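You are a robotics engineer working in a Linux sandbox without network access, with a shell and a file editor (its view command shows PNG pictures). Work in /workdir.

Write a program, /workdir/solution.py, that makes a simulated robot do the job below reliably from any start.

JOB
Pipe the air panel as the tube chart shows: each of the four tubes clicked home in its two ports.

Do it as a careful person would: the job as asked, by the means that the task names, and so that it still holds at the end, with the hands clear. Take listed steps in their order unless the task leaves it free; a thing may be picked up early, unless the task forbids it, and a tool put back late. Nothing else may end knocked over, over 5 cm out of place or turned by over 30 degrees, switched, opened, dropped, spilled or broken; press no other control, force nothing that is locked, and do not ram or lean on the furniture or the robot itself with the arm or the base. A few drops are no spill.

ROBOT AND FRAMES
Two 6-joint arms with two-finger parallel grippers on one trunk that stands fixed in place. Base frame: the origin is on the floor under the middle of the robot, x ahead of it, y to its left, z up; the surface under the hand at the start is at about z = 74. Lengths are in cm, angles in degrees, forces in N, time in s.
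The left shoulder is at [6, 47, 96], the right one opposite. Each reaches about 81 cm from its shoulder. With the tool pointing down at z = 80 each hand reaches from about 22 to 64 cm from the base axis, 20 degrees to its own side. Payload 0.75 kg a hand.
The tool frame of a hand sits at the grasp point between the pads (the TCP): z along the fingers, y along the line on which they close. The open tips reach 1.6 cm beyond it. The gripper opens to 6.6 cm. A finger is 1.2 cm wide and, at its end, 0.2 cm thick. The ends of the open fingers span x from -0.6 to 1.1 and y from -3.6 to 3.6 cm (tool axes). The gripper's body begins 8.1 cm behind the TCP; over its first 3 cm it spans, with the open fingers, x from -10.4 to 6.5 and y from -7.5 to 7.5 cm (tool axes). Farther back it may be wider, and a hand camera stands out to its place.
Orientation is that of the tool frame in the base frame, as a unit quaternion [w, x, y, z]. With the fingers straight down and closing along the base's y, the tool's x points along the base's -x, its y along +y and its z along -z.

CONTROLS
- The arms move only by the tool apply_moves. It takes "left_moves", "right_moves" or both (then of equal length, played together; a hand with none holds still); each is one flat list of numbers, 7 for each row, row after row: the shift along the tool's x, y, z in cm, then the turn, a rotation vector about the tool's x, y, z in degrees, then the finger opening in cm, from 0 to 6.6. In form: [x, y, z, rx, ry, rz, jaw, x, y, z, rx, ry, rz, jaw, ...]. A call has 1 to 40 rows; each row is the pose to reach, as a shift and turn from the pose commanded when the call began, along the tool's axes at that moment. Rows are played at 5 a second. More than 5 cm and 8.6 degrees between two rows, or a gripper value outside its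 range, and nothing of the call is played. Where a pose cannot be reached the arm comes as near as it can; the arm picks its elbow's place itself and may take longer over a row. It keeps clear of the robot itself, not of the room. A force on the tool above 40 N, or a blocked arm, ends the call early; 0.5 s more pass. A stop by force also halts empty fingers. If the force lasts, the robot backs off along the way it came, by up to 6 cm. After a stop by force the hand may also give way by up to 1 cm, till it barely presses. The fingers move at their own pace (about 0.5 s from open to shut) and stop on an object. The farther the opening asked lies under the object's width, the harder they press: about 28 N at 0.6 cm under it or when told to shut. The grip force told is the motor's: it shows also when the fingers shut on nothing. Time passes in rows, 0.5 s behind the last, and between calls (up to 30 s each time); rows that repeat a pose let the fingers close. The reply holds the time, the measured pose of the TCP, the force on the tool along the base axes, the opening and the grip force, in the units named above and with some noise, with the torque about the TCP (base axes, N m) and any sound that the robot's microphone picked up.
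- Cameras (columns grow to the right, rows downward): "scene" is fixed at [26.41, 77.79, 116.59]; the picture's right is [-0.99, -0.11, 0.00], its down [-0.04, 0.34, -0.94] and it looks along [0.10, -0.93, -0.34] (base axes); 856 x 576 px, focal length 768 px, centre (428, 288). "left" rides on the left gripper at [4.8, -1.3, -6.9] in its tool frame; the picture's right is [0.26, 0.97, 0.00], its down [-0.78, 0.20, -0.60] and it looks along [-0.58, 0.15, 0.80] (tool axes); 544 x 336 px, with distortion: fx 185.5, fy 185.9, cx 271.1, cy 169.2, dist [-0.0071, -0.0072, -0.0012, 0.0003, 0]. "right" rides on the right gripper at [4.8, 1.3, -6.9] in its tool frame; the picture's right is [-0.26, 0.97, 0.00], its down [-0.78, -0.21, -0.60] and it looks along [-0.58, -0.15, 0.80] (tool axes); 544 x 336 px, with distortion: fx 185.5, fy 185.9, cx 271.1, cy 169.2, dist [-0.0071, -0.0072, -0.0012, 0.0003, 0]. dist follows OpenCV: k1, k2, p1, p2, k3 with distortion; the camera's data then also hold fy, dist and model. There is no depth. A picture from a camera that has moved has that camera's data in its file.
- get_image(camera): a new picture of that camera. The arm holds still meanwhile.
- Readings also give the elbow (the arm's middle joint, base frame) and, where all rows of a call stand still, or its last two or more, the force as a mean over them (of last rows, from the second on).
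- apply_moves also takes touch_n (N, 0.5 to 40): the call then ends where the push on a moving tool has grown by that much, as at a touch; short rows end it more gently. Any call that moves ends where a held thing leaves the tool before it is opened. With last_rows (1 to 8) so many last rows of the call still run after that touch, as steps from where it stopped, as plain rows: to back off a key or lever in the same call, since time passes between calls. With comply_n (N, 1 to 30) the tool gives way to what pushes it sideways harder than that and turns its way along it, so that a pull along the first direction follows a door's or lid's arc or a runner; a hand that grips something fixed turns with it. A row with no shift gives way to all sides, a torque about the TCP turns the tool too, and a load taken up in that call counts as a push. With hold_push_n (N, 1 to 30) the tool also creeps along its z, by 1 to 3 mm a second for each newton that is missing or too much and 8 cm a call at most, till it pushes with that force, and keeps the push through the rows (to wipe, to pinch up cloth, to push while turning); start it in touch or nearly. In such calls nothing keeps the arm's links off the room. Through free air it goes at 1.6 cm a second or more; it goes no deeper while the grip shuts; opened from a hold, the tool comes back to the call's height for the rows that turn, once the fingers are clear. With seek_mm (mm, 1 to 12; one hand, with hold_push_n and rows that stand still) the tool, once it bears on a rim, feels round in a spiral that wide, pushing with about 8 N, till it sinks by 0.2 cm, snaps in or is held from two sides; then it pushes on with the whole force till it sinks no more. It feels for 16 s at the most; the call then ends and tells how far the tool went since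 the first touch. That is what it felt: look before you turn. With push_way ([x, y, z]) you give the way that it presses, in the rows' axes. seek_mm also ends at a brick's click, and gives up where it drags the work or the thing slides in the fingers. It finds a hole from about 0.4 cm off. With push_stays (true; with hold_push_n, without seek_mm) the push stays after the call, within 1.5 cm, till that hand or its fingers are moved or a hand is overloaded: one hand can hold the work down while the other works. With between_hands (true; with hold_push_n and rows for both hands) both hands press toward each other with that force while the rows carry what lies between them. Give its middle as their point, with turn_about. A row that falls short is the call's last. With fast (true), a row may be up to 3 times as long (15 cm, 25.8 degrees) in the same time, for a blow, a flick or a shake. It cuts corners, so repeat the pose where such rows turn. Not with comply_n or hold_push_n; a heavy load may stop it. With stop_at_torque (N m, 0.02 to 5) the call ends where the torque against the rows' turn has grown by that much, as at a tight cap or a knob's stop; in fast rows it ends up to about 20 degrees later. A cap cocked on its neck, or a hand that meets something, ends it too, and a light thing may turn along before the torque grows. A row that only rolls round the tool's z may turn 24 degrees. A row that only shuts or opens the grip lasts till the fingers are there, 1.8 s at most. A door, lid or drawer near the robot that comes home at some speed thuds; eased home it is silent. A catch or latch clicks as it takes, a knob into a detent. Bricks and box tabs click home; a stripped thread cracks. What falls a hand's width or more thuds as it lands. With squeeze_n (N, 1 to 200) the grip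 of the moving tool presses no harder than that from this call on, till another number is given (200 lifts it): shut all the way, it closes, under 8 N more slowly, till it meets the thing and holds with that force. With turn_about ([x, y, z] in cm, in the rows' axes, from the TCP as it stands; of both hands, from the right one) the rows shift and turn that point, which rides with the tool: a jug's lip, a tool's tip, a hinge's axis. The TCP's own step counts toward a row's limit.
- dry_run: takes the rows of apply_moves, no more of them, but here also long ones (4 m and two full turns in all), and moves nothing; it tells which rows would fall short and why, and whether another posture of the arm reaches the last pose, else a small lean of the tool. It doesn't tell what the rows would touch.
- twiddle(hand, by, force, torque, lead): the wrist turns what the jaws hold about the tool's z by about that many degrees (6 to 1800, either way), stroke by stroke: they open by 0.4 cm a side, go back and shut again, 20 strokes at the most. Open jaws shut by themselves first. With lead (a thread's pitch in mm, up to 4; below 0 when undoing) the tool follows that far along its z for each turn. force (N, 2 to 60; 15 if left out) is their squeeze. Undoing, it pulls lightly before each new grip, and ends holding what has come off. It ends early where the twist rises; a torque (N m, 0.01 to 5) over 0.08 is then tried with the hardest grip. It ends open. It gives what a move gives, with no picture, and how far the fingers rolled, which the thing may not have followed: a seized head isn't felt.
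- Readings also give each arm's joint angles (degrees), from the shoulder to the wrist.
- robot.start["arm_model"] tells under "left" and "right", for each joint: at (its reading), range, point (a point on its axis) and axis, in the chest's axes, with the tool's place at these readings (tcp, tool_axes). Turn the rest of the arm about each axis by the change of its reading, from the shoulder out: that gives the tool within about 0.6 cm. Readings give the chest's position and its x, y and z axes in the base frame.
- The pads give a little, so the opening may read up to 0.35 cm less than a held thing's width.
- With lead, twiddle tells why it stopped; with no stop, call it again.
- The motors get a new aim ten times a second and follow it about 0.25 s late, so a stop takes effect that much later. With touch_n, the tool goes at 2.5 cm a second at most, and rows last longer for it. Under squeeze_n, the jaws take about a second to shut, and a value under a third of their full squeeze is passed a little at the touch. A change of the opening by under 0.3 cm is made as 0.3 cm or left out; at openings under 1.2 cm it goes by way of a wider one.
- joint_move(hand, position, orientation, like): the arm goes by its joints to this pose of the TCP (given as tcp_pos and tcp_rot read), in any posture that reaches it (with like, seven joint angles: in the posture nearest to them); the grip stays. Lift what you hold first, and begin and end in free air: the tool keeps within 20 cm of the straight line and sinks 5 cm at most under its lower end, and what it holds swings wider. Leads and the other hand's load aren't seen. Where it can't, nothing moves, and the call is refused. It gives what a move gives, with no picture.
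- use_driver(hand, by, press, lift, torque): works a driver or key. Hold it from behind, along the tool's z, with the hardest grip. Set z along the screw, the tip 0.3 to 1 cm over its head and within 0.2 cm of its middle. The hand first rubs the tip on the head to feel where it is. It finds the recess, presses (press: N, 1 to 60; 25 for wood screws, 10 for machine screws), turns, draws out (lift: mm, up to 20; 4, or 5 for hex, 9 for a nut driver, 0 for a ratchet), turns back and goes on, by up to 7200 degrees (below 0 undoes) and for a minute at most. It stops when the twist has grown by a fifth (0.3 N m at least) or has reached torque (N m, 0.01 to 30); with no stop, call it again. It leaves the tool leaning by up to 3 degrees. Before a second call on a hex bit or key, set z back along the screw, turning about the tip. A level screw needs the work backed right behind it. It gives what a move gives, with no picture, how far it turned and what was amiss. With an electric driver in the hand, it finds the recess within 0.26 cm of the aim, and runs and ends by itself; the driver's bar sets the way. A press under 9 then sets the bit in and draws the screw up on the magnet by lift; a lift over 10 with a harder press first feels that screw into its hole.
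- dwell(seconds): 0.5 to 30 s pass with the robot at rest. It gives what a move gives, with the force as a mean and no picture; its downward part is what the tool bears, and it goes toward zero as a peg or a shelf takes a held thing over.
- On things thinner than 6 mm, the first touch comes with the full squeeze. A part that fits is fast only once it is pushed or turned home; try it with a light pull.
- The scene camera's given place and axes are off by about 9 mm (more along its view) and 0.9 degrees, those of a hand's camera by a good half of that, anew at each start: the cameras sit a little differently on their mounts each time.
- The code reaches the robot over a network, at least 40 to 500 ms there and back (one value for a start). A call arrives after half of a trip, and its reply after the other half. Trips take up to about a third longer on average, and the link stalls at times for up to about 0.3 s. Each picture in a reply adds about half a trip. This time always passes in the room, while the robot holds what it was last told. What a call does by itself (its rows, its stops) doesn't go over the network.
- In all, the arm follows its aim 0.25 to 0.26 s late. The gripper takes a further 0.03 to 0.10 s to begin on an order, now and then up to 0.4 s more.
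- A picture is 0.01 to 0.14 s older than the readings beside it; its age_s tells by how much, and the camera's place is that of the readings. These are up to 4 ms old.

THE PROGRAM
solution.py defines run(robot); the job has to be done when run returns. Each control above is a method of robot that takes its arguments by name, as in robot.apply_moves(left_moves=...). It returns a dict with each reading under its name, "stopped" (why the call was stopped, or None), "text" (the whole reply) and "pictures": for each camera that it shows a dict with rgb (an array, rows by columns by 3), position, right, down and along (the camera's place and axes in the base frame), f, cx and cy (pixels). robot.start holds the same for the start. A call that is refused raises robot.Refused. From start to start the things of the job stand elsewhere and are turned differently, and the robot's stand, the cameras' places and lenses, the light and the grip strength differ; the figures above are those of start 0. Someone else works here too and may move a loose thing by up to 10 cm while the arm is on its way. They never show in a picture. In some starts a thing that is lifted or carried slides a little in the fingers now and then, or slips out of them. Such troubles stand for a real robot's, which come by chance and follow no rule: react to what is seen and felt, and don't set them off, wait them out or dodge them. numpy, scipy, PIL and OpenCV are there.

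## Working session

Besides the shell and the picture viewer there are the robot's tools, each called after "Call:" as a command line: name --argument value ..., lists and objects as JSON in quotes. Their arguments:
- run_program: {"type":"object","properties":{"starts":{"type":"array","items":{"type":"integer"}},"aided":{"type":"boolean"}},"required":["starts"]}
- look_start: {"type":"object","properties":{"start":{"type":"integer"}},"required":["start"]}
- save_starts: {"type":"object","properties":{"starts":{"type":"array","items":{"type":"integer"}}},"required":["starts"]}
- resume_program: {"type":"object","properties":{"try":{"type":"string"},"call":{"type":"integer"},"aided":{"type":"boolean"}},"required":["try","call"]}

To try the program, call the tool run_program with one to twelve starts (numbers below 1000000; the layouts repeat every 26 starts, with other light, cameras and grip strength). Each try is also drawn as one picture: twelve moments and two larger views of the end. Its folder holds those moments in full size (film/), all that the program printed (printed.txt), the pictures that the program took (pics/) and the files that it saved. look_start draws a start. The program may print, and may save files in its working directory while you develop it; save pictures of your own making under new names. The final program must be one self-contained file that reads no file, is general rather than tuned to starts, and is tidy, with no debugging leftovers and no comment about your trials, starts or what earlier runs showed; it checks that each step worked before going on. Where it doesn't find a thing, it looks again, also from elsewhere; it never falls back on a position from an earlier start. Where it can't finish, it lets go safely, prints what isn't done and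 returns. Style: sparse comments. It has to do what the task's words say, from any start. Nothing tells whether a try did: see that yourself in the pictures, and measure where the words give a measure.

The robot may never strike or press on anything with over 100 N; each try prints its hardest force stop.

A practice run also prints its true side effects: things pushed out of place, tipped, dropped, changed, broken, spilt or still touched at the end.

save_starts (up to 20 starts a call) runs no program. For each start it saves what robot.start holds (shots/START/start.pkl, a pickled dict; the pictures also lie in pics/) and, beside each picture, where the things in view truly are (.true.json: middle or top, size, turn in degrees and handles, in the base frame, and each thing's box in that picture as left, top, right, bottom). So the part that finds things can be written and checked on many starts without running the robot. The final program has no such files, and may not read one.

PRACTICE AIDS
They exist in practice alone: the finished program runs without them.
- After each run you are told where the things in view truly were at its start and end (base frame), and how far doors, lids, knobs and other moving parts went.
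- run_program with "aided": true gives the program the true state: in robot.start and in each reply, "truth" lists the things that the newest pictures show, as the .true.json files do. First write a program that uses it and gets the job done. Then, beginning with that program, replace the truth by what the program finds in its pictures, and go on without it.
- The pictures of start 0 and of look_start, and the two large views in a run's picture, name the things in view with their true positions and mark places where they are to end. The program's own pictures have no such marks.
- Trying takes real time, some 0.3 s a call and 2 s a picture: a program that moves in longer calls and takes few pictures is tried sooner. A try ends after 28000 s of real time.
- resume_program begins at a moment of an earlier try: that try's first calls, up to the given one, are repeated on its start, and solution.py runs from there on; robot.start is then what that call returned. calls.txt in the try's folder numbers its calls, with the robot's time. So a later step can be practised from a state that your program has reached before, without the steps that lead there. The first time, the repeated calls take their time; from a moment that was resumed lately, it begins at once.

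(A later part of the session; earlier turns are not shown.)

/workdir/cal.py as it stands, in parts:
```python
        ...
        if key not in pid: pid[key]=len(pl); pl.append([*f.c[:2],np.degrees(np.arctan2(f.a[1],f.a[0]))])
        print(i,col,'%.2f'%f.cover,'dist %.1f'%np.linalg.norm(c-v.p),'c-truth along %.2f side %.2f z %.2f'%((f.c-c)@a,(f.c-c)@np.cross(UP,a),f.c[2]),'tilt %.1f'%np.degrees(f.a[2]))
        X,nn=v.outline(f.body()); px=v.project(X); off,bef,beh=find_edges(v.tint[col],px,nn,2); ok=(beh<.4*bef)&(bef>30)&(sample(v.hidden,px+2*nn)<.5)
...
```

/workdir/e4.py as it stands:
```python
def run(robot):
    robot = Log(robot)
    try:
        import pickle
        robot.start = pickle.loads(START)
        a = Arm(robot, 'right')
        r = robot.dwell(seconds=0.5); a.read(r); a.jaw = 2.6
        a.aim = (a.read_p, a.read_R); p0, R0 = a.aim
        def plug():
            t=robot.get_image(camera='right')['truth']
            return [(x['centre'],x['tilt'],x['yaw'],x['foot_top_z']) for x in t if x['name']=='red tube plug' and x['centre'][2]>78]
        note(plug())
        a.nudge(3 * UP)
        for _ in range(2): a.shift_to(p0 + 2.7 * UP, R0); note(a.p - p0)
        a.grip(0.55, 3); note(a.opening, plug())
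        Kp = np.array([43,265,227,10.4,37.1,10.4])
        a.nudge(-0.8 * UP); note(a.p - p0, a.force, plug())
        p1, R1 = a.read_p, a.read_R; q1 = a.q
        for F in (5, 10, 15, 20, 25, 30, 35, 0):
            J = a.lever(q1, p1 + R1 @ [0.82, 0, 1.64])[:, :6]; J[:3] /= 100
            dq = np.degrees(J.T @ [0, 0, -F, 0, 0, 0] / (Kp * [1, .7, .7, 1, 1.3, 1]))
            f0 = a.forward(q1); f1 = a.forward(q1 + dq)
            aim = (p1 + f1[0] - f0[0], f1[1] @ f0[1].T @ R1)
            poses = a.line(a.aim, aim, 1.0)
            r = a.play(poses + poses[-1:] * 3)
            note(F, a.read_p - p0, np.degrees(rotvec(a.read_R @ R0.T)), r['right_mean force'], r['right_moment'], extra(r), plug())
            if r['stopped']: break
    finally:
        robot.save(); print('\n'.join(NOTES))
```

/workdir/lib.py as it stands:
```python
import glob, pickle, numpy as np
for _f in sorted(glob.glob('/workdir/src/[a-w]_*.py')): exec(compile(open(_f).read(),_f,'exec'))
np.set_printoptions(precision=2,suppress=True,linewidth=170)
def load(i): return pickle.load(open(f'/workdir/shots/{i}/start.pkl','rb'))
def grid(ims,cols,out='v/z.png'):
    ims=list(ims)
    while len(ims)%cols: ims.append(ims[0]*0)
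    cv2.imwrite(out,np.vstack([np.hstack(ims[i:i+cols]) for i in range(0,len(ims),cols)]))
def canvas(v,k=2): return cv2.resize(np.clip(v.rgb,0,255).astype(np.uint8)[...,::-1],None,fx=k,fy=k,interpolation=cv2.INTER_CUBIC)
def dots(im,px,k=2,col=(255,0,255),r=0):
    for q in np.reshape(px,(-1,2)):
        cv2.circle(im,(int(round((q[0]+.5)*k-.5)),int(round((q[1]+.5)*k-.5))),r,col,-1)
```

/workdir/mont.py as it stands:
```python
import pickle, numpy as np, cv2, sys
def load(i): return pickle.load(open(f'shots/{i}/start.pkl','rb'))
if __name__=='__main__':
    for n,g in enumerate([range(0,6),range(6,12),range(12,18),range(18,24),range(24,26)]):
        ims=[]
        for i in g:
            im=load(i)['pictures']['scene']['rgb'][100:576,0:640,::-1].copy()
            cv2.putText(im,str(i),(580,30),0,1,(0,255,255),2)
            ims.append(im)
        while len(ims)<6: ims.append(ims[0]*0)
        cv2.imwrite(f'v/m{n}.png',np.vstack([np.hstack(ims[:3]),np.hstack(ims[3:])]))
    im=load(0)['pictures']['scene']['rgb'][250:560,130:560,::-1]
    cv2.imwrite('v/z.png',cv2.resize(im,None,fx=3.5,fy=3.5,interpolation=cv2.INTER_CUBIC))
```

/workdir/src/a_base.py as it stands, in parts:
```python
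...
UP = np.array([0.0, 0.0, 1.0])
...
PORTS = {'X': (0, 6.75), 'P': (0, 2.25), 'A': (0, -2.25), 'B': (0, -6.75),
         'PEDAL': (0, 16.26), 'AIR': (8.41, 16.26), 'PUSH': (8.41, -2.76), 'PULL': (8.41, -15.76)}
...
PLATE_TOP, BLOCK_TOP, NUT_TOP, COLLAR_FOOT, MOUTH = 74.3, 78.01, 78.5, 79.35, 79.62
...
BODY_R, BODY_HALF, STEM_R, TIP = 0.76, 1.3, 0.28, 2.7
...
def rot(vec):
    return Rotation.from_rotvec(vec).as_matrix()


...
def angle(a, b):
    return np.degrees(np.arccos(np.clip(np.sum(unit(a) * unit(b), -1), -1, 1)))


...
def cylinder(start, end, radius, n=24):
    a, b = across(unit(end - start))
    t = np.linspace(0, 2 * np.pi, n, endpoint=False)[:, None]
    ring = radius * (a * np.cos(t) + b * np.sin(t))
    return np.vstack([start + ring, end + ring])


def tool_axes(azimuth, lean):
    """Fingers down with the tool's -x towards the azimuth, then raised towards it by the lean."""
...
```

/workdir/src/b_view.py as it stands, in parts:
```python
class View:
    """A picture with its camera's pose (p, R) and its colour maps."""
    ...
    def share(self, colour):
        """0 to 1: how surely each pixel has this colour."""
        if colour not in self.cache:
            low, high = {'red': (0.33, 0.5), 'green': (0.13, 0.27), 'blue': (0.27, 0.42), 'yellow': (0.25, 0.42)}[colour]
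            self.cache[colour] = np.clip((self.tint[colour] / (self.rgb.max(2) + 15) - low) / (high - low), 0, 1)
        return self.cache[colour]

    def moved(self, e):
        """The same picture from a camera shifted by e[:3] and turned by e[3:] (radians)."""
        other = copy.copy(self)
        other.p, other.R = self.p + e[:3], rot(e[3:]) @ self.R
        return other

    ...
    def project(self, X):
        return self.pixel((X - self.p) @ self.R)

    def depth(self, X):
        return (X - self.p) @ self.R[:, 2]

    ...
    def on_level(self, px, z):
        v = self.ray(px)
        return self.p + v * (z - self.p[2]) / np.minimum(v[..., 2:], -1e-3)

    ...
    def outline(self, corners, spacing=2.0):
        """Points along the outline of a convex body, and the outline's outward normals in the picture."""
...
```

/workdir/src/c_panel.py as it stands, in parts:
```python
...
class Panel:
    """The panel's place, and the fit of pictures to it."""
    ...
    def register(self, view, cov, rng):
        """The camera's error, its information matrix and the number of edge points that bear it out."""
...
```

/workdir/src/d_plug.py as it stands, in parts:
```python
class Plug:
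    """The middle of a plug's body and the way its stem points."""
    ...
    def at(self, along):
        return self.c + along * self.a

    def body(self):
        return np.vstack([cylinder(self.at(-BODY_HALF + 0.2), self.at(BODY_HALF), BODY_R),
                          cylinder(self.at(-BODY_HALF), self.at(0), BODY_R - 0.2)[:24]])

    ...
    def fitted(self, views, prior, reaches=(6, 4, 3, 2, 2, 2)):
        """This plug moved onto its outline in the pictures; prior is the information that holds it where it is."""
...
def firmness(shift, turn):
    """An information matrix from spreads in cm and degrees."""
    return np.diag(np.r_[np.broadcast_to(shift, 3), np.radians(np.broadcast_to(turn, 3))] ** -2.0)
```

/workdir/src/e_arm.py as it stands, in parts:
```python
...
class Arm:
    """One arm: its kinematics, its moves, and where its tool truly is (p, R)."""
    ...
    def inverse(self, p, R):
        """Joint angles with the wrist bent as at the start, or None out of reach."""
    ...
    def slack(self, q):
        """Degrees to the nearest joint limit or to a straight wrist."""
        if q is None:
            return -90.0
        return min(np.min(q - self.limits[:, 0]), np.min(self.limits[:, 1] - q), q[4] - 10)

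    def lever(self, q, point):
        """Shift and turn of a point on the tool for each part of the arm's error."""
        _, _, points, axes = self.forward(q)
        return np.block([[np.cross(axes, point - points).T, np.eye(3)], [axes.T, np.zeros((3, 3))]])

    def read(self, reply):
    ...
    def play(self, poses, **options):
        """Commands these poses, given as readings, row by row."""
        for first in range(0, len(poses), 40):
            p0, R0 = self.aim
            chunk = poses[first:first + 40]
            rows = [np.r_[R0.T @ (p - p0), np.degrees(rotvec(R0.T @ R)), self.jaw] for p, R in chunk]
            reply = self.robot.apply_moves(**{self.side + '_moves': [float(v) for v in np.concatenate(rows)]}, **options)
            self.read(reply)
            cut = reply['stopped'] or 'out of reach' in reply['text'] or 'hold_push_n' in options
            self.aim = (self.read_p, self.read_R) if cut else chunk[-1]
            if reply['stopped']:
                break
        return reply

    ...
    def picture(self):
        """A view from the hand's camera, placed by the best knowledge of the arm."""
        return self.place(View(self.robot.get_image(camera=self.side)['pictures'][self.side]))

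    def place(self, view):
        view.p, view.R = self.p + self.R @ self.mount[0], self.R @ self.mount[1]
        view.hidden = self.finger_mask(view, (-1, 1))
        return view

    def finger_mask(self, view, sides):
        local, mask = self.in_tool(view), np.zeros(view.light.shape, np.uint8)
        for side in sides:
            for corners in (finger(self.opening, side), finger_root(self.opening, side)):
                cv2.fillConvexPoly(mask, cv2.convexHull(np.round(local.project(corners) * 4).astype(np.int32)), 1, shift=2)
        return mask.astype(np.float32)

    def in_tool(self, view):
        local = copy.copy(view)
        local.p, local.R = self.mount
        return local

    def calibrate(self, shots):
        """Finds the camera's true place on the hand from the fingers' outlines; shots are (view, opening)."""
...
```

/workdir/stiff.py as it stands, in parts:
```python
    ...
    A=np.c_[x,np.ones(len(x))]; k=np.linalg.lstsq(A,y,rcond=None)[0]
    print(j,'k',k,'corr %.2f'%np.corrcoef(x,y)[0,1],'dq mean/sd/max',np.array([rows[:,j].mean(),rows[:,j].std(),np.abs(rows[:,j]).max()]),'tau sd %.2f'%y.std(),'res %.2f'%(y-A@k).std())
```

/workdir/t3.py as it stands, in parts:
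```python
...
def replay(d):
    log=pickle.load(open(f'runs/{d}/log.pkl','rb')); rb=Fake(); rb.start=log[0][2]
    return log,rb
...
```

Call:
resume_program --try "005_start0" --call 47

```text
start 0: the program ran to its end; ended at 223 s after 82 calls; force stops 0; side effects: red tube b is still touched; picture: runs/012_start0/film.png
truly, at the start (base frame, cm): blue air tube middle [34.1, -13.1, 74.4]; blue tube plug middle [33.2, 3.2, 74.7], turned 11.0 degrees; blue tube plug middle [35.0, -29.5, 74.7], turned 11.0 degrees; yellow air tube middle [29.2, 4.8, 74.6]; yellow tube plug middle [33.4, 20.6, 74.7], turned -7.0 degrees; yellow tube plug middle [24.8, -11.0, 74.8], turned 78.0 degrees; red air tube middle [38.2, -6.0, 74.4]; red tube plug middle [38.3, 10.4, 74.7], turned 5.0 degrees; red tube plug middle [38.1, -22.4, 74.7], turned 3.0 degrees; green air tube middle [26.5, -5.5, 74.4]; green tube plug middle [27.1, 10.9, 74.7], turned 57.0 degrees; green tube plug middle [25.3, -21.9, 74.7], turned 6.0 degrees; magnet ring middle [28.5, -44.5, 74.4], turned -90.0 degrees; stepped seal middle [38.5, -44.5, 74.5], turned -90.0 degrees; cylinder barrel middle [50.0, -44.5, 78.8], turned -90.0 degrees; service box middle [40.5, 47.5, 75.8], turned -90.0 degrees
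truly, at the end (base frame, cm): blue air tube middle [34.1, -13.2, 74.4]; blue tube plug middle [33.2, 3.2, 74.7], turned 5.0 degrees; blue tube plug middle [34.9, -29.5, 74.8], turned -176.0 degrees; yellow air tube middle [29.2, 4.8, 74.6]; yellow tube plug middle [33.4, 20.6, 74.7], turned -7.0 degrees; yellow tube plug middle [24.8, -11.0, 74.8], turned 78.0 degrees; red air tube middle [55.5, -8.0, 84.5]; red tube plug middle [50.7, -1.8, 75.3], turned -177.0 degrees; red tube plug middle [55.7, -3.1, 85.8], turned 62.0 degrees; green air tube middle [26.5, -5.5, 74.4]; green tube plug middle [27.1, 10.9, 74.7], turned 57.0 degrees; green tube plug middle [25.3, -21.9, 74.7], turned 6.0 degrees; tube chart middle [72.1, 4.6, 87.3], turned -92.0 degrees; service box middle [40.5, 47.5, 75.8], turned -90.0 degrees; grease tin middle [28.5, 66.0, 76.1], turned -82.0 degrees; seal jar middle [37.5, 66.0, 76.8], turned -82.0 degrees
```

```bash
cd /workdir; cat runs/012_start0/notes.txt
```

```text
3 mean [  56.15   -2.94   84.47   34.49   41.96   80.25   86.09   22.3  -103.04] sd [0.08 0.08 0.07 0.07 0.2  0.32 0.64 0.07 0.44]
lin8 mean [  56.21   -3.02   84.45   34.42   41.99   80.14   85.5    22.26 -102.48] sd [0.06 0.03 0.07 0.04 0.12 0.14 0.56 0.03 0.46]
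ease mean [  56.23   -3.04   84.44   34.4    42.     80.18   85.77   22.25 -102.77] sd [0.04 0.03 0.04 0.06 0.09 0.16 0.5  0.16 0.38]
two calls mean [  56.25   -3.09   84.49   34.31   41.93   80.22   85.71   22.39 -102.68] sd [0.06 0.05 0.04 0.04 0.1  0.26 0.71 0.13 0.57]
still [[  56.33   -3.03   84.51   34.25   42.11   79.85   85.33   22.61 -102.38]
 [  56.33   -3.01   84.5    34.27   42.14   79.81   85.33   22.59 -102.36]
 [  56.33   -3.     84.5    34.28   42.15   79.8    85.31   22.59 -102.34]
 [  56.3    -2.98   84.47   34.32   42.16   79.85   85.46   22.55 -102.48]
 [  56.29   -2.97   84.46   34.33   42.17   79.86   85.51   22.53 -102.52]
 [  56.29   -2.96   84.45   34.34   42.19   79.84   85.52   22.53 -102.53]
 [  56.29   -2.94   84.44   34.35   42.23   79.76   85.33   22.57 -102.43]]
creep [[56.32 -2.91 84.47  0.65 -0.08  0.2   0.31 -0.31 -0.37]
 [56.32 -2.9  84.47  0.69  0.01  0.17  0.33 -0.3  -0.39]
 [56.31 -2.87 84.42  0.7   0.04  0.14  0.21 -0.27 -0.28]
 [56.24 -2.81 84.36  0.66  0.11  0.08  0.31 -0.22 -0.43]
 [56.23 -2.76 84.27  0.64  0.09  0.04 -0.08 -0.11 -0.15]
 [56.14 -2.8  83.98  0.66 -0.01  0.07  0.94 -0.16 -0.71]
 [56.1  -2.72 83.98  0.61  0.07  0.06  0.96 -0.07 -0.79]
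 [56.01 -2.59 84.    0.56  0.16 -0.    0.58 -0.13 -0.66]
 [56.02 -2.58 83.84  0.59  0.06  0.01  0.34 -0.06 -0.46]
 [56.03 -2.55 83.87  0.65  0.13  0.03  0.27 -0.13 -0.53]]
```

```bash
cd /workdir; sed -n 1,45p ba2.py; python3 - <<'EOF'
import json
print(open('/workdir/shots/0/pics/000_scene.json').read()[:600])
EOF
ls shots/0 shots/0/pics
```

```text
from kin import *
exec(open('cam.py').read())
import pickle, json
from mont import load
from scipy.optimize import least_squares
from scipy import ndimage as ndi
np.set_printoptions(precision=2,suppress=True,linewidth=150)
def blobs(cam):
    rgb=cv2.resize(cam.rgb.astype(np.float32),None,fx=3,fy=3,interpolation=cv2.INTER_CUBIC); b=(rgb[...,2]-rgb[...,0])/(abs(rgb[...,2])+25)
    m=b>0.38; lab,n=ndi.label(m); out=[]
    for i,s in enumerate(ndi.find_objects(lab)):
        mm=lab[s]==i+1
        if mm.sum()<90: continue
        cs=cv2.findContours(mm.astype(np.uint8),0,1)[0][0]; h=cv2.convexHull(cs); M=cv2.moments(h)
        if M['m00']<50: continue
        out.append(((M['m10']/M['m00']+s[1].start-1)/3,(M['m01']/M['m00']+s[0].start-1)/3,M['m00']/9))
    return np.array(out)
M0=np.array([[8.3,16.2],[0,16.2],[0,6.9],[0,2.5],[0,-2],[0,-6.2],[8.3,-2.5],[8.3,-15.4]])
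def Rz(a): return rot(UP*np.radians(a))
obs=[];poses=[];cams=[]
for i in range(26):
    cam=Camera(load(i)['pictures']['scene']); B=blobs(cam); W=cam.on_level(B[:,:2],79.7)[:,:2]
    best=(-1,)
    for yaw in np.arange(-12,13,1.5):
      for sc in [0.95,1,1.05]:
        Mr=M0@Rz(yaw)[:2,:2].T*sc
        for w in W:
            for m in Mr:
                d=np.linalg.norm((Mr-m+w)[:,None]-W[None],axis=2); s=np.exp(-d.min(1)**2/1.0).sum()
                if s>best[0]: best=(s,yaw,w-m,d.argmin(1),d.min(1))
    poses.append([*best[2],best[1]]); cams.append(cam)
    for k in range(8):
        if best[4][k]<1.5: obs.append((i,k,B[best[3][k],:2]))
T=[[t for t in json.load(open(f'shots/{i}/pics/000_scene.true.json'))['things'] if 'plug' in t['name'] and 'box' in t] for i in range(26)]
def unpack(x): return x[:24].reshape(8,3),x[24:24+78].reshape(26,3),x[102:].reshape(26,6)
import copy
def fixed(i,e):
    c=copy.copy(cams[i]); c.p=c.p+e[:3]; c.R=rot(np.radians(e[3:]))@c.R; return c
def res(x):
    M,P,E=unpack(x); r=[]
    cs=[fixed(i,E[i]) for i in range(26)]
    for i,k,b in obs: r+=list((cs[i].project(Rz(P[i,2])@M[k]+[P[i,0],P[i,1],0])-b)/0.3)
    for i in range(26):
        for t in T[i]:
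            b=t['box']
{"position": [26.41, 77.79, 116.59], "right": [-0.9938, -0.1111, 0.0], "down": [-0.038, 0.3397, -0.9398], "along": [0.1044, -0.934, -0.3418], "f": 768.0, "cx": 428.0, "cy": 288.0, "age_s": 0.046}
shots/0:
pics
start.pkl

shots/0/pics:
000_left.json
000_left.png
000_left.true.json
000_right.json
000_right.png
000_right.true.json
000_scene.json
000_scene.png
000_scene.true.json
```

```bash
cd /workdir; cat >> src/c_panel.py <<'EOF'
def find_panel(view, rng):
    """The panel, by the pattern of its blue collars, and the error of the camera that shows it."""
    count, _, stats, centres = cv2.connectedComponentsWithStats((view.share('blue') > 0.4).astype(np.uint8))
    spots = view.on_level(centres[1:], MOUTH - 0.1)
    size = stats[1:, 2:4].max(1) * view.depth(spots) / view.f[0]
    spots = spots[(size > 0.6) & (size < 2.6), :2]
    if len(spots) < 5:
        return None, None
    best = (0, None)
    for yaw in range(-30, 31, 2):
        for scale in (0.96, 1.0, 1.04):
            ports = scale * np.array(list(PORTS.values())) @ rot(UP * np.radians(yaw))[:2, :2].T
            origins = (spots[:, None] - ports).reshape(-1, 2)
            miss = np.linalg.norm((origins[:, None] + ports)[:, :, None] - spots, axis=-1).min(2)
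            score = np.exp(-miss ** 2).sum(1)
            if score.max() > best[0]:
                best = (score.max(), origins[score.argmax()], yaw)
    if best[0] < 3.8:
        return None, None
    origin, yaw = np.r_[best[1], 0], best[2]
    for _ in range(2):
        e, _, good = Panel(origin, yaw).register(view, np.linalg.inv(firmness(1.0, 0.9)), rng)
        origin, yaw = view.p + rot(-e[5] * UP) @ (origin - view.p - e[:3]), yaw - np.degrees(e[5])
    panel = Panel(origin, yaw)
    e, _, good = panel.register(view, np.linalg.inv(firmness([0.2, 0.2, 1.0], [0.9, 0.9, 0.2])), rng)
    return (panel, e) if good >= 100 else (None, None)


EOF
cat > t6.py <<'EOF'
from lib import *
import time, json
rng=np.random.default_rng(0)
for i in range(26):
    s=load(i); v=View(s['pictures']['scene']); t=time.time(); pan,e=find_panel(v,rng)
    if pan is None: print(i,'none'); continue
    g=pan.register(v.moved(e),np.linalg.inv(firmness(.1,.1)),rng)[2]
    class F: start=s
    out=[]
    for side in('left','right'):
        a=Arm(F,side); w=View(s['pictures'][side]); c=a.calibrate([(w,a.opening)]); a.spread[6:,6:]=np.eye(3)*[1.2,1.2,.5]
        p=a.p; gg=a.register(a.place(w),pan,rng); out+=[c,gg,a.p-p]
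    print(i,pan.origin[:2],'%.1f'%np.degrees(np.arctan2(pan.R[1,0],pan.R[0,0])),e[:3],np.degrees(e[3:]),g,*out,'%.1fs'%(time.time()-t))
EOF
python3 t6.py
```

```text
0 [47.08 -0.86] -0.2 [-0.    0.    0.65] [ 0.19 -0.3   0.  ] 340 121 122 [-0.14  0.28  0.01] 134 121 [ 0.13 -0.22  0.38] 1.5s
1 [45.91 10.08] -0.5 [ 0.   -0.   -1.02] [ 0.46  0.11 -0.  ] 315 128 198 [-0.55  0.82  0.13] 130 176 [-1.45  0.63  0.2 ] 1.4s
2 [47.79 -3.63] 1.0 [0.   0.   0.38] [-0.04  0.15 -0.  ] 292 115 136 [0.46 1.9  0.22] 127 193 [1.22 1.77 0.1 ] 1.4s
3 [46.86 -2.14] -0.7 [-0.   -0.    0.89] [ 0.72 -0.35  0.  ] 305 114 220 [ 0.41 -1.57  0.02] 125 147 [ 0.65 -1.69  0.21] 1.5s
4 [48.71 -3.14] 0.0 [0.   0.   0.43] [-0.06  0.75 -0.  ] 303 125 163 [ 1.84 -2.94 -0.16] 127 118 [ 1.51 -2.57  0.14] 1.5s
5 [47.12  9.59] 0.1 [-0.    0.   -0.25] [-0.36 -0.33  0.  ] 352 129 285 [-0.13 -0.23  0.04] 121 164 [-0.19  0.2   0.16] 1.5s
6 [52.61 10.36] 0.4 [0.   0.   0.07] [-0.75  0.56 -0.  ] 252 134 95 [ 0.3   0.71 -0.07] 129 84 [0.5  0.87 0.35] 1.5s
7 [46.13 -1.23] -0.5 [-0.    0.    0.56] [-0.23  0.66  0.  ] 307 122 252 [-0.92 -0.56  0.07] 126 12 [0. 0. 0.] 1.5s
8 [46.02 10.43] -0.4 [ 0.   -0.   -0.46] [-0.    0.52 -0.  ] 298 120 218 [-0.9   0.67  0.27] 126 67 [ 0.03 -0.61 -0.25] 1.5s
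9 [48.2  -6.97] 0.3 [ 0.01 -0.    0.03] [ 0.59  0.93 -0.  ] 288 111 140 [ 1.04 -2.14 -0.08] 133 176 [ 1.46 -1.99 -0.12] 1.5s
10 [ 45.38 -11.75] -1.2 [-0.   0.  -0.1] [-0.37 -0.73 -0.  ] 289 115 144 [-1.58 -2.26  0.22] 130 197 [-1.84 -1.21  0.15] 1.5s
11 [47.61 -1.89] 0.4 [ 0.   0.  -0.1] [ 0.05 -0.31 -0.  ] 325 124 144 [-0.04 -1.66 -0.06] 130 88 [ 0.13 -0.56  0.05] 1.5s
12 [46.92 -4.32] 0.2 [ 0.   0.  -0.5] [-0.51 -0.1  -0.  ] 269 116 118 [-0.33  0.82  0.18] 125 215 [0.1  1.01 0.12] 1.5s
13 [51.93  9.58] -0.4 [-0.    0.    0.03] [-0.31  0.17  0.  ] 306 118 250 [ 0.12 -0.05 -0.  ] 128 48 [ 0.03 -1.04  0.39] 1.5s
14 [46.39 -7.06] 0.9 [ 0.01 -0.   -0.19] [0.04 0.34 0.  ] 264 113 106 [-0.51  2.07  0.38] 120 190 [-0.37  3.14  0.17] 1.5s
15 [47.29  9.14] -0.3 [-0.   -0.    0.12] [0.12 0.27 0.  ] 287 123 274 [ 0.26 -0.58  0.05] 136 121 [0.36 0.82 0.45] 1.5s
16 [51.61  9.09] -0.4 [-0.  0.  0.] [-0.5   0.04  0.  ] 297 123 174 [-0.39 -0.21  0.2 ] 122 62 [-0.77 -0.85 -0.24] 1.4s
17 [49.43  5.  ] 0.8 [-0.   -0.    0.23] [0.27 0.32 0.  ] 316 122 129 [ 1.68  0.19 -0.17] 135 96 [ 1.64  0.09 -0.31] 1.5s
18 [47.55  0.25] 0.1 [-0.    0.    0.09] [-0.3  -1.04 -0.  ] 251 120 121 [0.43 0.81 0.16] 128 122 [0.46 0.45 0.1 ] 1.5s
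19 [45.73  3.78] -0.2 [-0.    0.    0.93] [ 0.49 -0.02  0.  ] 318 113 104 [-1.37 -0.63 -0.04] 117 127 [-1.16 -1.15  0.19] 1.5s
20 [50.14  9.66] 0.4 [ 0.01 -0.    0.66] [0.53 1.44 0.01] 276 124 169 [-1.64  0.    0.17] 131 11 [0. 0. 0.] 1.5s
21 [46.59 -5.49] 0.4 [-0.   -0.    0.14] [ 0.4  -0.43 -0.  ] 274 121 126 [-0.62  0.5   0.18] 123 167 [ 0.15 -0.37  0.09] 1.5s
22 [48.31  0.27] 1.3 [-0.   -0.    0.03] [0.25 0.38 0.  ] 306 121 139 [0.87 0.04 0.06] 132 107 [ 1.08  0.1  -0.13] 1.5s
23 [46.84 -1.56] -0.6 [ 0.  -0.  -0.5] [ 0.72  0.77 -0.  ] 302 115 257 [-0.46 -1.48  0.21] 135 115 [-0.08 -0.57  0.28] 1.5s
24 [46.87  4.49] 0.7 [-0.    0.   -0.38] [-0.62 -0.08 -0.  ] 255 124 131 [-0.59 -0.76  0.24] 136 101 [-0.65 -0.63 -0.09] 1.5s
25 [ 47.96 -10.22] 0.1 [-0.    0.   -0.33] [-0.65 -0.18  0.  ] 260 122 95 [ 0.54  0.29 -0.18] 130 141 [0.55 0.54 0.2 ] 1.5s
```

```bash
cd /workdir; python3 - <<'EOF'
s=open('src/e_arm.py').read()
s=s.replace('''    def finger_mask(self, view, sides):
        local, mask = self.in_tool(view), np.zeros(view.light.shape, np.uint8)
        for side in sides:
''','''    def finger_mask(self, local, sides):
        mask = np.zeros(local.light.shape, np.uint8)
        for side in sides:
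''').replace("view.hidden = self.finger_mask(view, (-1, 1))","view.hidden = self.finger_mask(self.in_tool(view), (-1, 1))").replace('''        local.p, local.R = self.mount
        return local
''','''        local.p, local.R = self.R.T @ (view.p - self.p), self.R.T @ view.R
        return local

    def on_held(self, view):
        """A view in the tool frame, with what may hide a held plug masked."""
        local = self.in_tool(view)
        local.hidden = self.finger_mask(local, (np.sign(local.p[1]),) if abs(local.p[1]) > 0.7 else ())
        return local
''')
open('src/e_arm.py','w').write(s)
EOF
cat > t7.py <<'EOF'
from t3 import *
log,rb=replay('005_start0'); rng=np.random.default_rng(0)
pan=Panel([47.3,-.2],0); sv=View(rb.start['pictures']['scene']); es=pan.register(sv,np.linalg.inv(firmness(1,.9)),rng)[0]
arms={s:Arm(rb,s) for s in('left','right')}
for s,a in arms.items():
    v=View(rb.start['pictures'][s]); a.calibrate([(v,a.opening)]); a.register(a.place(v),pan,rng)
ims=[]
for i,(n,kw,r) in enumerate(log[1:],1):
    if n!='get_image':
        for a in arms.values(): a.read(r)
        continue
    cam=kw['camera']
    if cam!='scene':
        a=arms[cam]; rb.get_image=lambda camera:r; v=a.picture(); a.register(v,pan,rng); last=(a,v,i)
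        if i==19: pass
    if cam=='scene' and i in(21,24,48,51):
        a,v,j=last; w=View(r['pictures']['scene']).moved(es)
        held=Plug('red',[-.28,0,1.38] if a.side=='left' else [.3,0,1.3],[.8,0,.6])
        for views in([a.on_held(v)],[a.on_held(v),a.on_held(w)]):
            f=held.fitted(views,firmness([.5,.05,.5],[2,10,2]))
            print(i,j,f.c,'slant %.1f'%np.degrees(np.arctan2(f.a[0],f.a[2])),'sd',np.sqrt(np.diag(f.cov))[[0,2,4]]*[1,1,57],'cover %.2f'%f.cover,'mid',a.p+a.R@f.at(.7),'tilt %.1f'%angle(a.R@f.a,-UP),'tip',a.p+a.R@f.at(TIP),[(t['centre'],t['tilt']) for t in r['truth'] if t['name']=='red tube plug' and t['centre'][2]>78])
        L=a.on_held(w); k=8; im=canvas(w,k); X,nn=L.outline(f.body()); dots(im,L.project(X),k,(0,255,0),1); dots(im,L.project(cylinder(f.at(1.3),f.at(2.7),.28)),k,(255,255,0),1)
        for c in cv2.findContours(L.hidden.astype(np.uint8),0,1)[0]: dots(im,c[:,0],k,(255,0,255),1)
        c=(L.project(f.c)*k).astype(int); ims.append(im[c[1]-250:c[1]+250,c[0]-190:c[0]+190])
grid(ims,4)
EOF
python3 t7.py
```

```text
21 19 [-0.4  -0.07  1.94] slant 48.7 sd [0.06 0.13 4.6 ] cover 0.61 mid [47.47 -2.74 81.81] tilt 4.6 tip [47.31 -2.71 79.81] [([47.0, -2.3, 82.2], 9)]
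21 19 [-0.4  -0.07  1.95] slant 48.0 sd [0.06 0.13 4.6 ] cover 0.44 mid [47.48 -2.74 81.81] tilt 3.9 tip [47.35 -2.72 79.81] [([47.0, -2.3, 82.2], 9)]
24 23 [-0.32  0.01  1.31] slant 63.9 sd [0.1  0.11 3.53] cover 0.70 mid [47.85 -2.71 81.17] tilt 15.4 tip [47.37 -2.49 79.24] [([47.8, -2.7, 81.2], 16)]
24 23 [-0.27 -0.01  1.25] slant 65.5 sd [0.06 0.06 2.87] cover 0.54 mid [47.75 -2.69 81.18] tilt 17.1 tip [47.22 -2.45 79.27] [([47.8, -2.7, 81.2], 16)]
48 47 [ 0.25 -0.03  1.31] slant 57.4 sd [0.05 0.07 3.79] cover 0.52 mid [55.59 -2.91 82.4 ] tilt 1.4 tip [55.63 -2.88 80.4 ] [([55.5, -3.0, 82.4], 1)]
48 47 [ 0.31 -0.02  1.22] slant 60.2 sd [0.02 0.03 2.02] cover 0.62 mid [55.51 -3.03 82.4 ] tilt 1.6 tip [55.5  -3.08 80.4 ] [([55.5, -3.0, 82.4], 1)]
51 50 [ 0.18 -0.03  1.37] slant 59.5 sd [0.08 0.1  5.36] cover 0.36 mid [55.94 -2.71 80.67] tilt 0.5 tip [55.94 -2.7  78.67] [([55.7, -3.0, 80.7], 2)]
51 50 [ 0.29 -0.01  1.14] slant 61.4 sd [0.02 0.03 2.37] cover 0.43 mid [55.79 -2.94 80.69] tilt 1.5 tip [55.77 -2.99 78.69] [([55.7, -3.0, 80.7], 2)]
```

View /workdir/v/z.png

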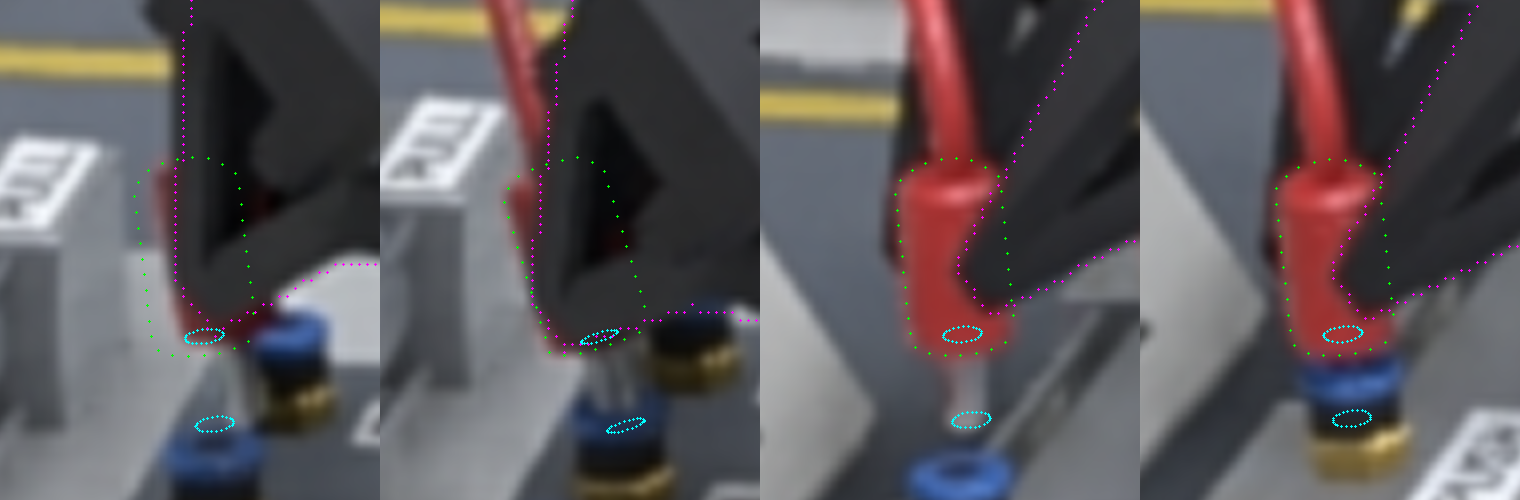

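```bash
cd /workdir; cat > stiff3.py <<'EOF'
from t3 import *
log0,rb=replay('005_start0'); rows=[]
for d in ['007_start0','008_start0','009_start0']:
    log=pickle.load(open(f'runs/{d}/log.pkl','rb')); a=Arm(rb,'right'); a.read(log[1][2]); a.aim=(a.read_p,a.read_R)
    for n,kw,r in log[2:]:
        if n!='apply_moves' or r['stopped']: continue
        m=np.reshape(kw['right_moves'],(-1,7))[-1]; p0,R0=a.aim
        a.aim=(p0+R0@m[:3],R0@rot(np.radians(m[3:6]))); a.read(r)
        qc=a.inverse(*a.aim); qm=a.inverse(a.read_p,a.read_R)
        J=a.lever(a.q,a.read_p)[:,:6]; W=np.r_[np.array(r.get('right_mean force',r['right_ft_force']))/100,r['right_moment']]
        rows.append(np.r_[qc-qm,-J.T@W]); print(d[:3],rows[-1][:6],rows[-1][6:])
rows=np.array(rows)
for j in range(6):
    x,y=np.radians(rows[:,j]),rows[:,6+j]
    A=np.c_[x,np.ones(len(x))]; k=np.linalg.lstsq(A,y,rcond=None)[0]
    print(j,'k',k,'corr %.2f'%np.corrcoef(x,y)[0,1],'res %.2f'%(y-A@k).std())
EOF
python3 stiff3.py
```

```text
007 [-0.08  0.7   0.44 -0.33 -0.25 -0.45] [-0.38  3.46  2.96 -0.62 -0.51 -0.12]
007 [-0.19  1.31  1.1  -0.03 -0.39 -0.92] [-0.67  6.05  4.38 -0.82 -0.95 -0.11]
007 [-0.3   2.12  1.37  0.29 -0.32 -1.86] [-0.71  8.19  6.34 -1.16 -0.96 -0.16]
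007 [-0.3   2.67  1.69 -1.17 -0.34 -0.71] [-0.64  9.76  7.98 -1.49 -0.79 -0.32]
007 [-0.21  3.06  2.2   0.14 -0.45 -1.76] [-0.25 10.97  7.76 -1.37 -0.56 -0.3 ]
008 [-0.03  0.04 -0.08 -0.17  0.09  0.02] [ 0.35  1.26  0.1  -0.02 -0.15 -0.01]
008 [ 0.01 -0.28 -0.15  1.04  0.26 -0.54] [ 0.05 -0.66 -0.42  0.05  0.1   0.02]
008 [-0.01 -0.57 -0.38  1.49  0.66 -0.49] [ 0.39 -2.33 -2.    0.43  0.44  0.12]
008 [ 0.01 -0.86 -0.83  0.7   0.76  0.13] [ 0.51 -4.4  -3.21  0.58  0.72  0.09]
008 [ 0.02 -1.2  -1.13  0.61  0.89  0.66] [ 0.46 -6.21 -4.73  0.93  1.1   0.19]
008 [ 0.03 -1.46 -1.3   1.57  1.23  0.48] [ 0.29 -8.45 -6.32  1.31  1.51  0.35]
008 [ 0.01 -1.75 -1.36  2.99  1.79 -0.29] [  0.21 -10.09  -7.57   1.63   1.87   0.47]
008 [ 0.08 -2.08 -1.68  2.48  1.63  0.2 ] [  0.67 -11.36  -8.17   1.65   2.32   0.44]
009 [-0.01 -1.08  0.22 -0.05 -0.06  0.33] [-0.17 -2.07 -0.3   0.04  0.3  -0.  ]
009 [-0.07 -1.05  0.04  0.75  0.29 -0.64] [ 0.33 -2.31 -0.37  0.04  0.48 -0.02]
009 [-0.18 -0.96 -0.26 -0.17  0.14  0.4 ] [-0.09 -1.42 -0.26  0.01  0.3  -0.03]
009 [-0.15 -0.94 -0.15 -0.07  0.06  0.45] [ 0.14 -1.33 -0.05 -0.02  0.34 -0.02]
009 [-0.19  0.08 -0.43 -0.46  0.28  1.  ] [-0.69 -1.28 -0.85  0.14  0.01 -0.03]
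009 [-0.04  1.02  0.65  0.57  0.28 -0.63] [-0.16  3.03  1.95 -0.29 -0.42  0.01]
009 [-0.06  1.79  1.29 -0.19 -0.49 -0.56] [-0.27  6.93  4.44 -0.78 -0.7  -0.07]
009 [-0.07  2.87  1.95 -0.98 -0.84  0.04] [-0.39 11.7   7.69 -1.25 -1.16 -0.01]
009 [-0.1   3.74  2.67 -0.96 -0.96 -0.36] [-0.64 15.87 10.21 -1.67 -1.55 -0.04]
009 [-0.25  4.91  3.34 -1.93 -1.06 -0.21] [-0.53 22.41 13.94 -2.3  -2.14 -0.1 ]
0 k [179.03   0.19] corr 0.78 res 0.27
1 k [242.74  -0.15] corr 0.98 res 1.63
2 k [240.59  -0.22] corr 0.99 res 0.84
3 k [45.58 -0.43] corr 0.86 res 0.52
4 k [78.32 -0.21] corr 0.96 res 0.29
5 k [8.06 0.05] corr 0.50 res 0.17
```

```bash
cd /workdir; python3 - <<'EOF'
from lib import *
for i in range(26):
    s=load(i); p=s['pictures']['scene']; print(i,np.array(p['position']),np.array(p['along']),p['f'],np.array(s['left_tcp_pos']),np.array(s['right_tcp_pos']),s['chest position'])
class F: start=load(0)
a=Arm(F,'left'); print(a.limits,a.shoulder,a.upper,a.fore,a.hand,a.kink)
for p in [(28,34,98),(22,38,100),(20,34,100),(18,30,100),(20,25,110),(24,47,98)]:
    q=a.inverse(np.array(p,float),tool_axes(-20,0)); print(p,q,a.slack(q))
EOF
```

```text
0 [ 26.41  77.79 116.59] [ 0.1  -0.93 -0.34] 768.0 [ 31.8   15.56 104.05] [ 30.65 -17.62 105.81] [-0.0, -0.02, 96.0]
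1 [  6.05  82.72 115.57] [ 0.33 -0.89 -0.32] 779.0 [ 34.34  23.96 107.73] [34.61 -6.18 96.87] [0.0, -0.0, 96.01]
2 [ 13.2   72.48 113.19] [ 0.25 -0.91 -0.32] 772.8 [ 34.8    5.82 101.03] [ 36.36 -20.48 100.99] [-0.01, 0.01, 96.0]
3 [  9.34  72.32 121.32] [ 0.26 -0.86 -0.45] 791.3 [37.8  17.78 99.97] [ 30.83 -17.22 108.76] [-0.0, -0.01, 96.01]
4 [ 18.83  75.44 109.83] [ 0.18 -0.94 -0.28] 752.5 [ 32.12  14.74 103.31] [ 31.9  -15.25 101.76] [0.0, -0.01, 95.99]
5 [ 17.86  81.09 124.78] [ 0.21 -0.85 -0.48] 791.3 [ 41.32  29.52 102.36] [34.93 -3.73 96.83] [0.01, 0.0, 96.0]
6 [ 20.44 -67.19 122.66] [ 0.22  0.88 -0.42] 747.5 [ 32.91  25.91 109.26] [ 34.11  -8.7  101.26] [0.0, 0.01, 96.02]
7 [ 13.42  75.55 116.28] [ 0.25 -0.9  -0.36] 762.3 [39.15 14.48 96.96] [ 31.19 -16.61 104.61] [-0.0, 0.03, 96.01]
8 [  7.72  86.48 110.16] [ 0.31 -0.9  -0.3 ] 785.8 [ 40.5   32.04 103.1 ] [ 28.14  -6.09 104.34] [-0.01, 0.03, 96.0]
9 [ 16.07  71.81 108.73] [ 0.22 -0.94 -0.25] 775.8 [33.87  9.81 96.9 ] [ 35.33 -22.23  99.96] [-0.01, 0.01, 96.01]
10 [ 13.15  69.25 108.78] [ 0.34 -0.91 -0.24] 791.3 [35.12  2.53 96.76] [ 35.64 -30.21 101.16] [0.01, 0.01, 96.0]
11 [ 24.17  76.83 120.35] [ 0.12 -0.92 -0.38] 785.7 [33.95  9.54 96.96] [ 26.12 -12.44 108.28] [-0.01, 0.01, 95.99]
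12 [ 10.3  -82.57 122.78] [ 0.33  0.84 -0.43] 791.3 [33.95  9.53 96.95] [ 38.54 -27.15 104.92] [0.01, -0.0, 96.03]
13 [ 14.24  84.04 119.73] [ 0.28 -0.87 -0.41] 791.3 [ 43.84  33.85 103.33] [34.45 -7.11 96.91] [-0.0, -0.02, 96.0]
14 [  9.54 -87.35 126.16] [ 0.34  0.8  -0.49] 791.3 [34.64  6.89 96.88] [ 38.69 -32.56 107.18] [0.0, -0.0, 96.0]
15 [ 16.37  90.55 107.57] [ 0.23 -0.94 -0.27] 791.3 [ 42.09  33.73 103.07] [ 28.35  -5.23 104.76] [-0.02, -0.0, 96.0]
16 [ 12.05  83.28 114.36] [ 0.33 -0.89 -0.32] 766.5 [ 35.82  21.67 105.87] [ 34.47  -7.2  100.04] [-0.01, -0.0, 96.02]
17 [  0.13  71.48 122.87] [ 0.37 -0.84 -0.4 ] 791.3 [ 30.88  17.31 110.01] [34.2  -8.17 96.96] [0.0, 0.0, 96.0]
18 [ 18.97 -76.57 123.48] [ 0.15  0.89 -0.43] 751.5 [ 32.63  13.72 105.6 ] [ 32.08 -14.79 105.44] [-0.01, 0.02, 96.01]
19 [ 24.9   84.32 111.76] [ 0.13 -0.94 -0.31] 757.8 [ 34.41  23.76 100.16] [ 32.99 -12.52 103.  ] [0.01, -0.0, 96.0]
20 [ 15.01 -61.7  114.8 ] [ 0.3   0.9  -0.32] 791.3 [ 41.26  34.76 103.78] [ 34.29  -7.95 103.45] [-0.0, 0.0, 95.98]
21 [ 14.65 -83.8  121.24] [ 0.26  0.88 -0.39] 780.8 [34.85  5.28 99.82] [ 35.28 -22.32 105.28] [-0.01, -0.02, 95.99]
22 [ 18.85  78.06 110.29] [ 0.17 -0.95 -0.27] 785.1 [ 27.18  10.13 105.57] [ 27.12  -9.92 107.  ] [0.01, -0.01, 95.99]
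23 [ 17.18  80.59 116.34] [ 0.19 -0.92 -0.33] 791.3 [37.54 18.33 99.33] [ 32.97 -12.44 101.75] [-0.02, 0.0, 95.98]
24 [  7.29 -66.15 126.3 ] [ 0.31  0.83 -0.47] 737.0 [ 26.08  12.8  107.78] [33.86 -9.7  96.94] [-0.01, 0.0, 95.98]
25 [ 11.62  74.82 110.1 ] [ 0.31 -0.92 -0.24] 791.3 [ 28.72   3.18 105.92] [ 34.27 -28.64 109.9 ] [-0.0, -0.01, 95.99]
[[-175.  175.]
 [-104.   70.]
 [   2.  178.]
 [-175.  175.]
 [-105.  126.]
 [-175.  175.]] [ 6.   46.98 96.  ] 30.58567802092999 30.00245656608805 19.97513203961366 11.233020620531713
(28, 34, 98) [ 30.54 -17.33 123.66  -0.    73.67  10.54] 52.333672723391444
(22, 38, 100) [ 29.3  -32.97 131.47  -0.    81.5    9.3 ] 44.50395274535363
(20, 34, 100) [ 42.83 -31.38 130.47  -0.    80.91  22.83] 45.08841732894443
(18, 30, 100) [ 54.75 -27.82 128.07  -0.    79.75  34.75] 46.24805511727587
(20, 25, 110) [ 57.51 -18.23 101.3   -0.    96.92  37.51] 29.075813005218833
(24, 47, 98) [ -0.06 -32.92 135.33  -0.    77.59 -20.06] 42.67494914722016
```

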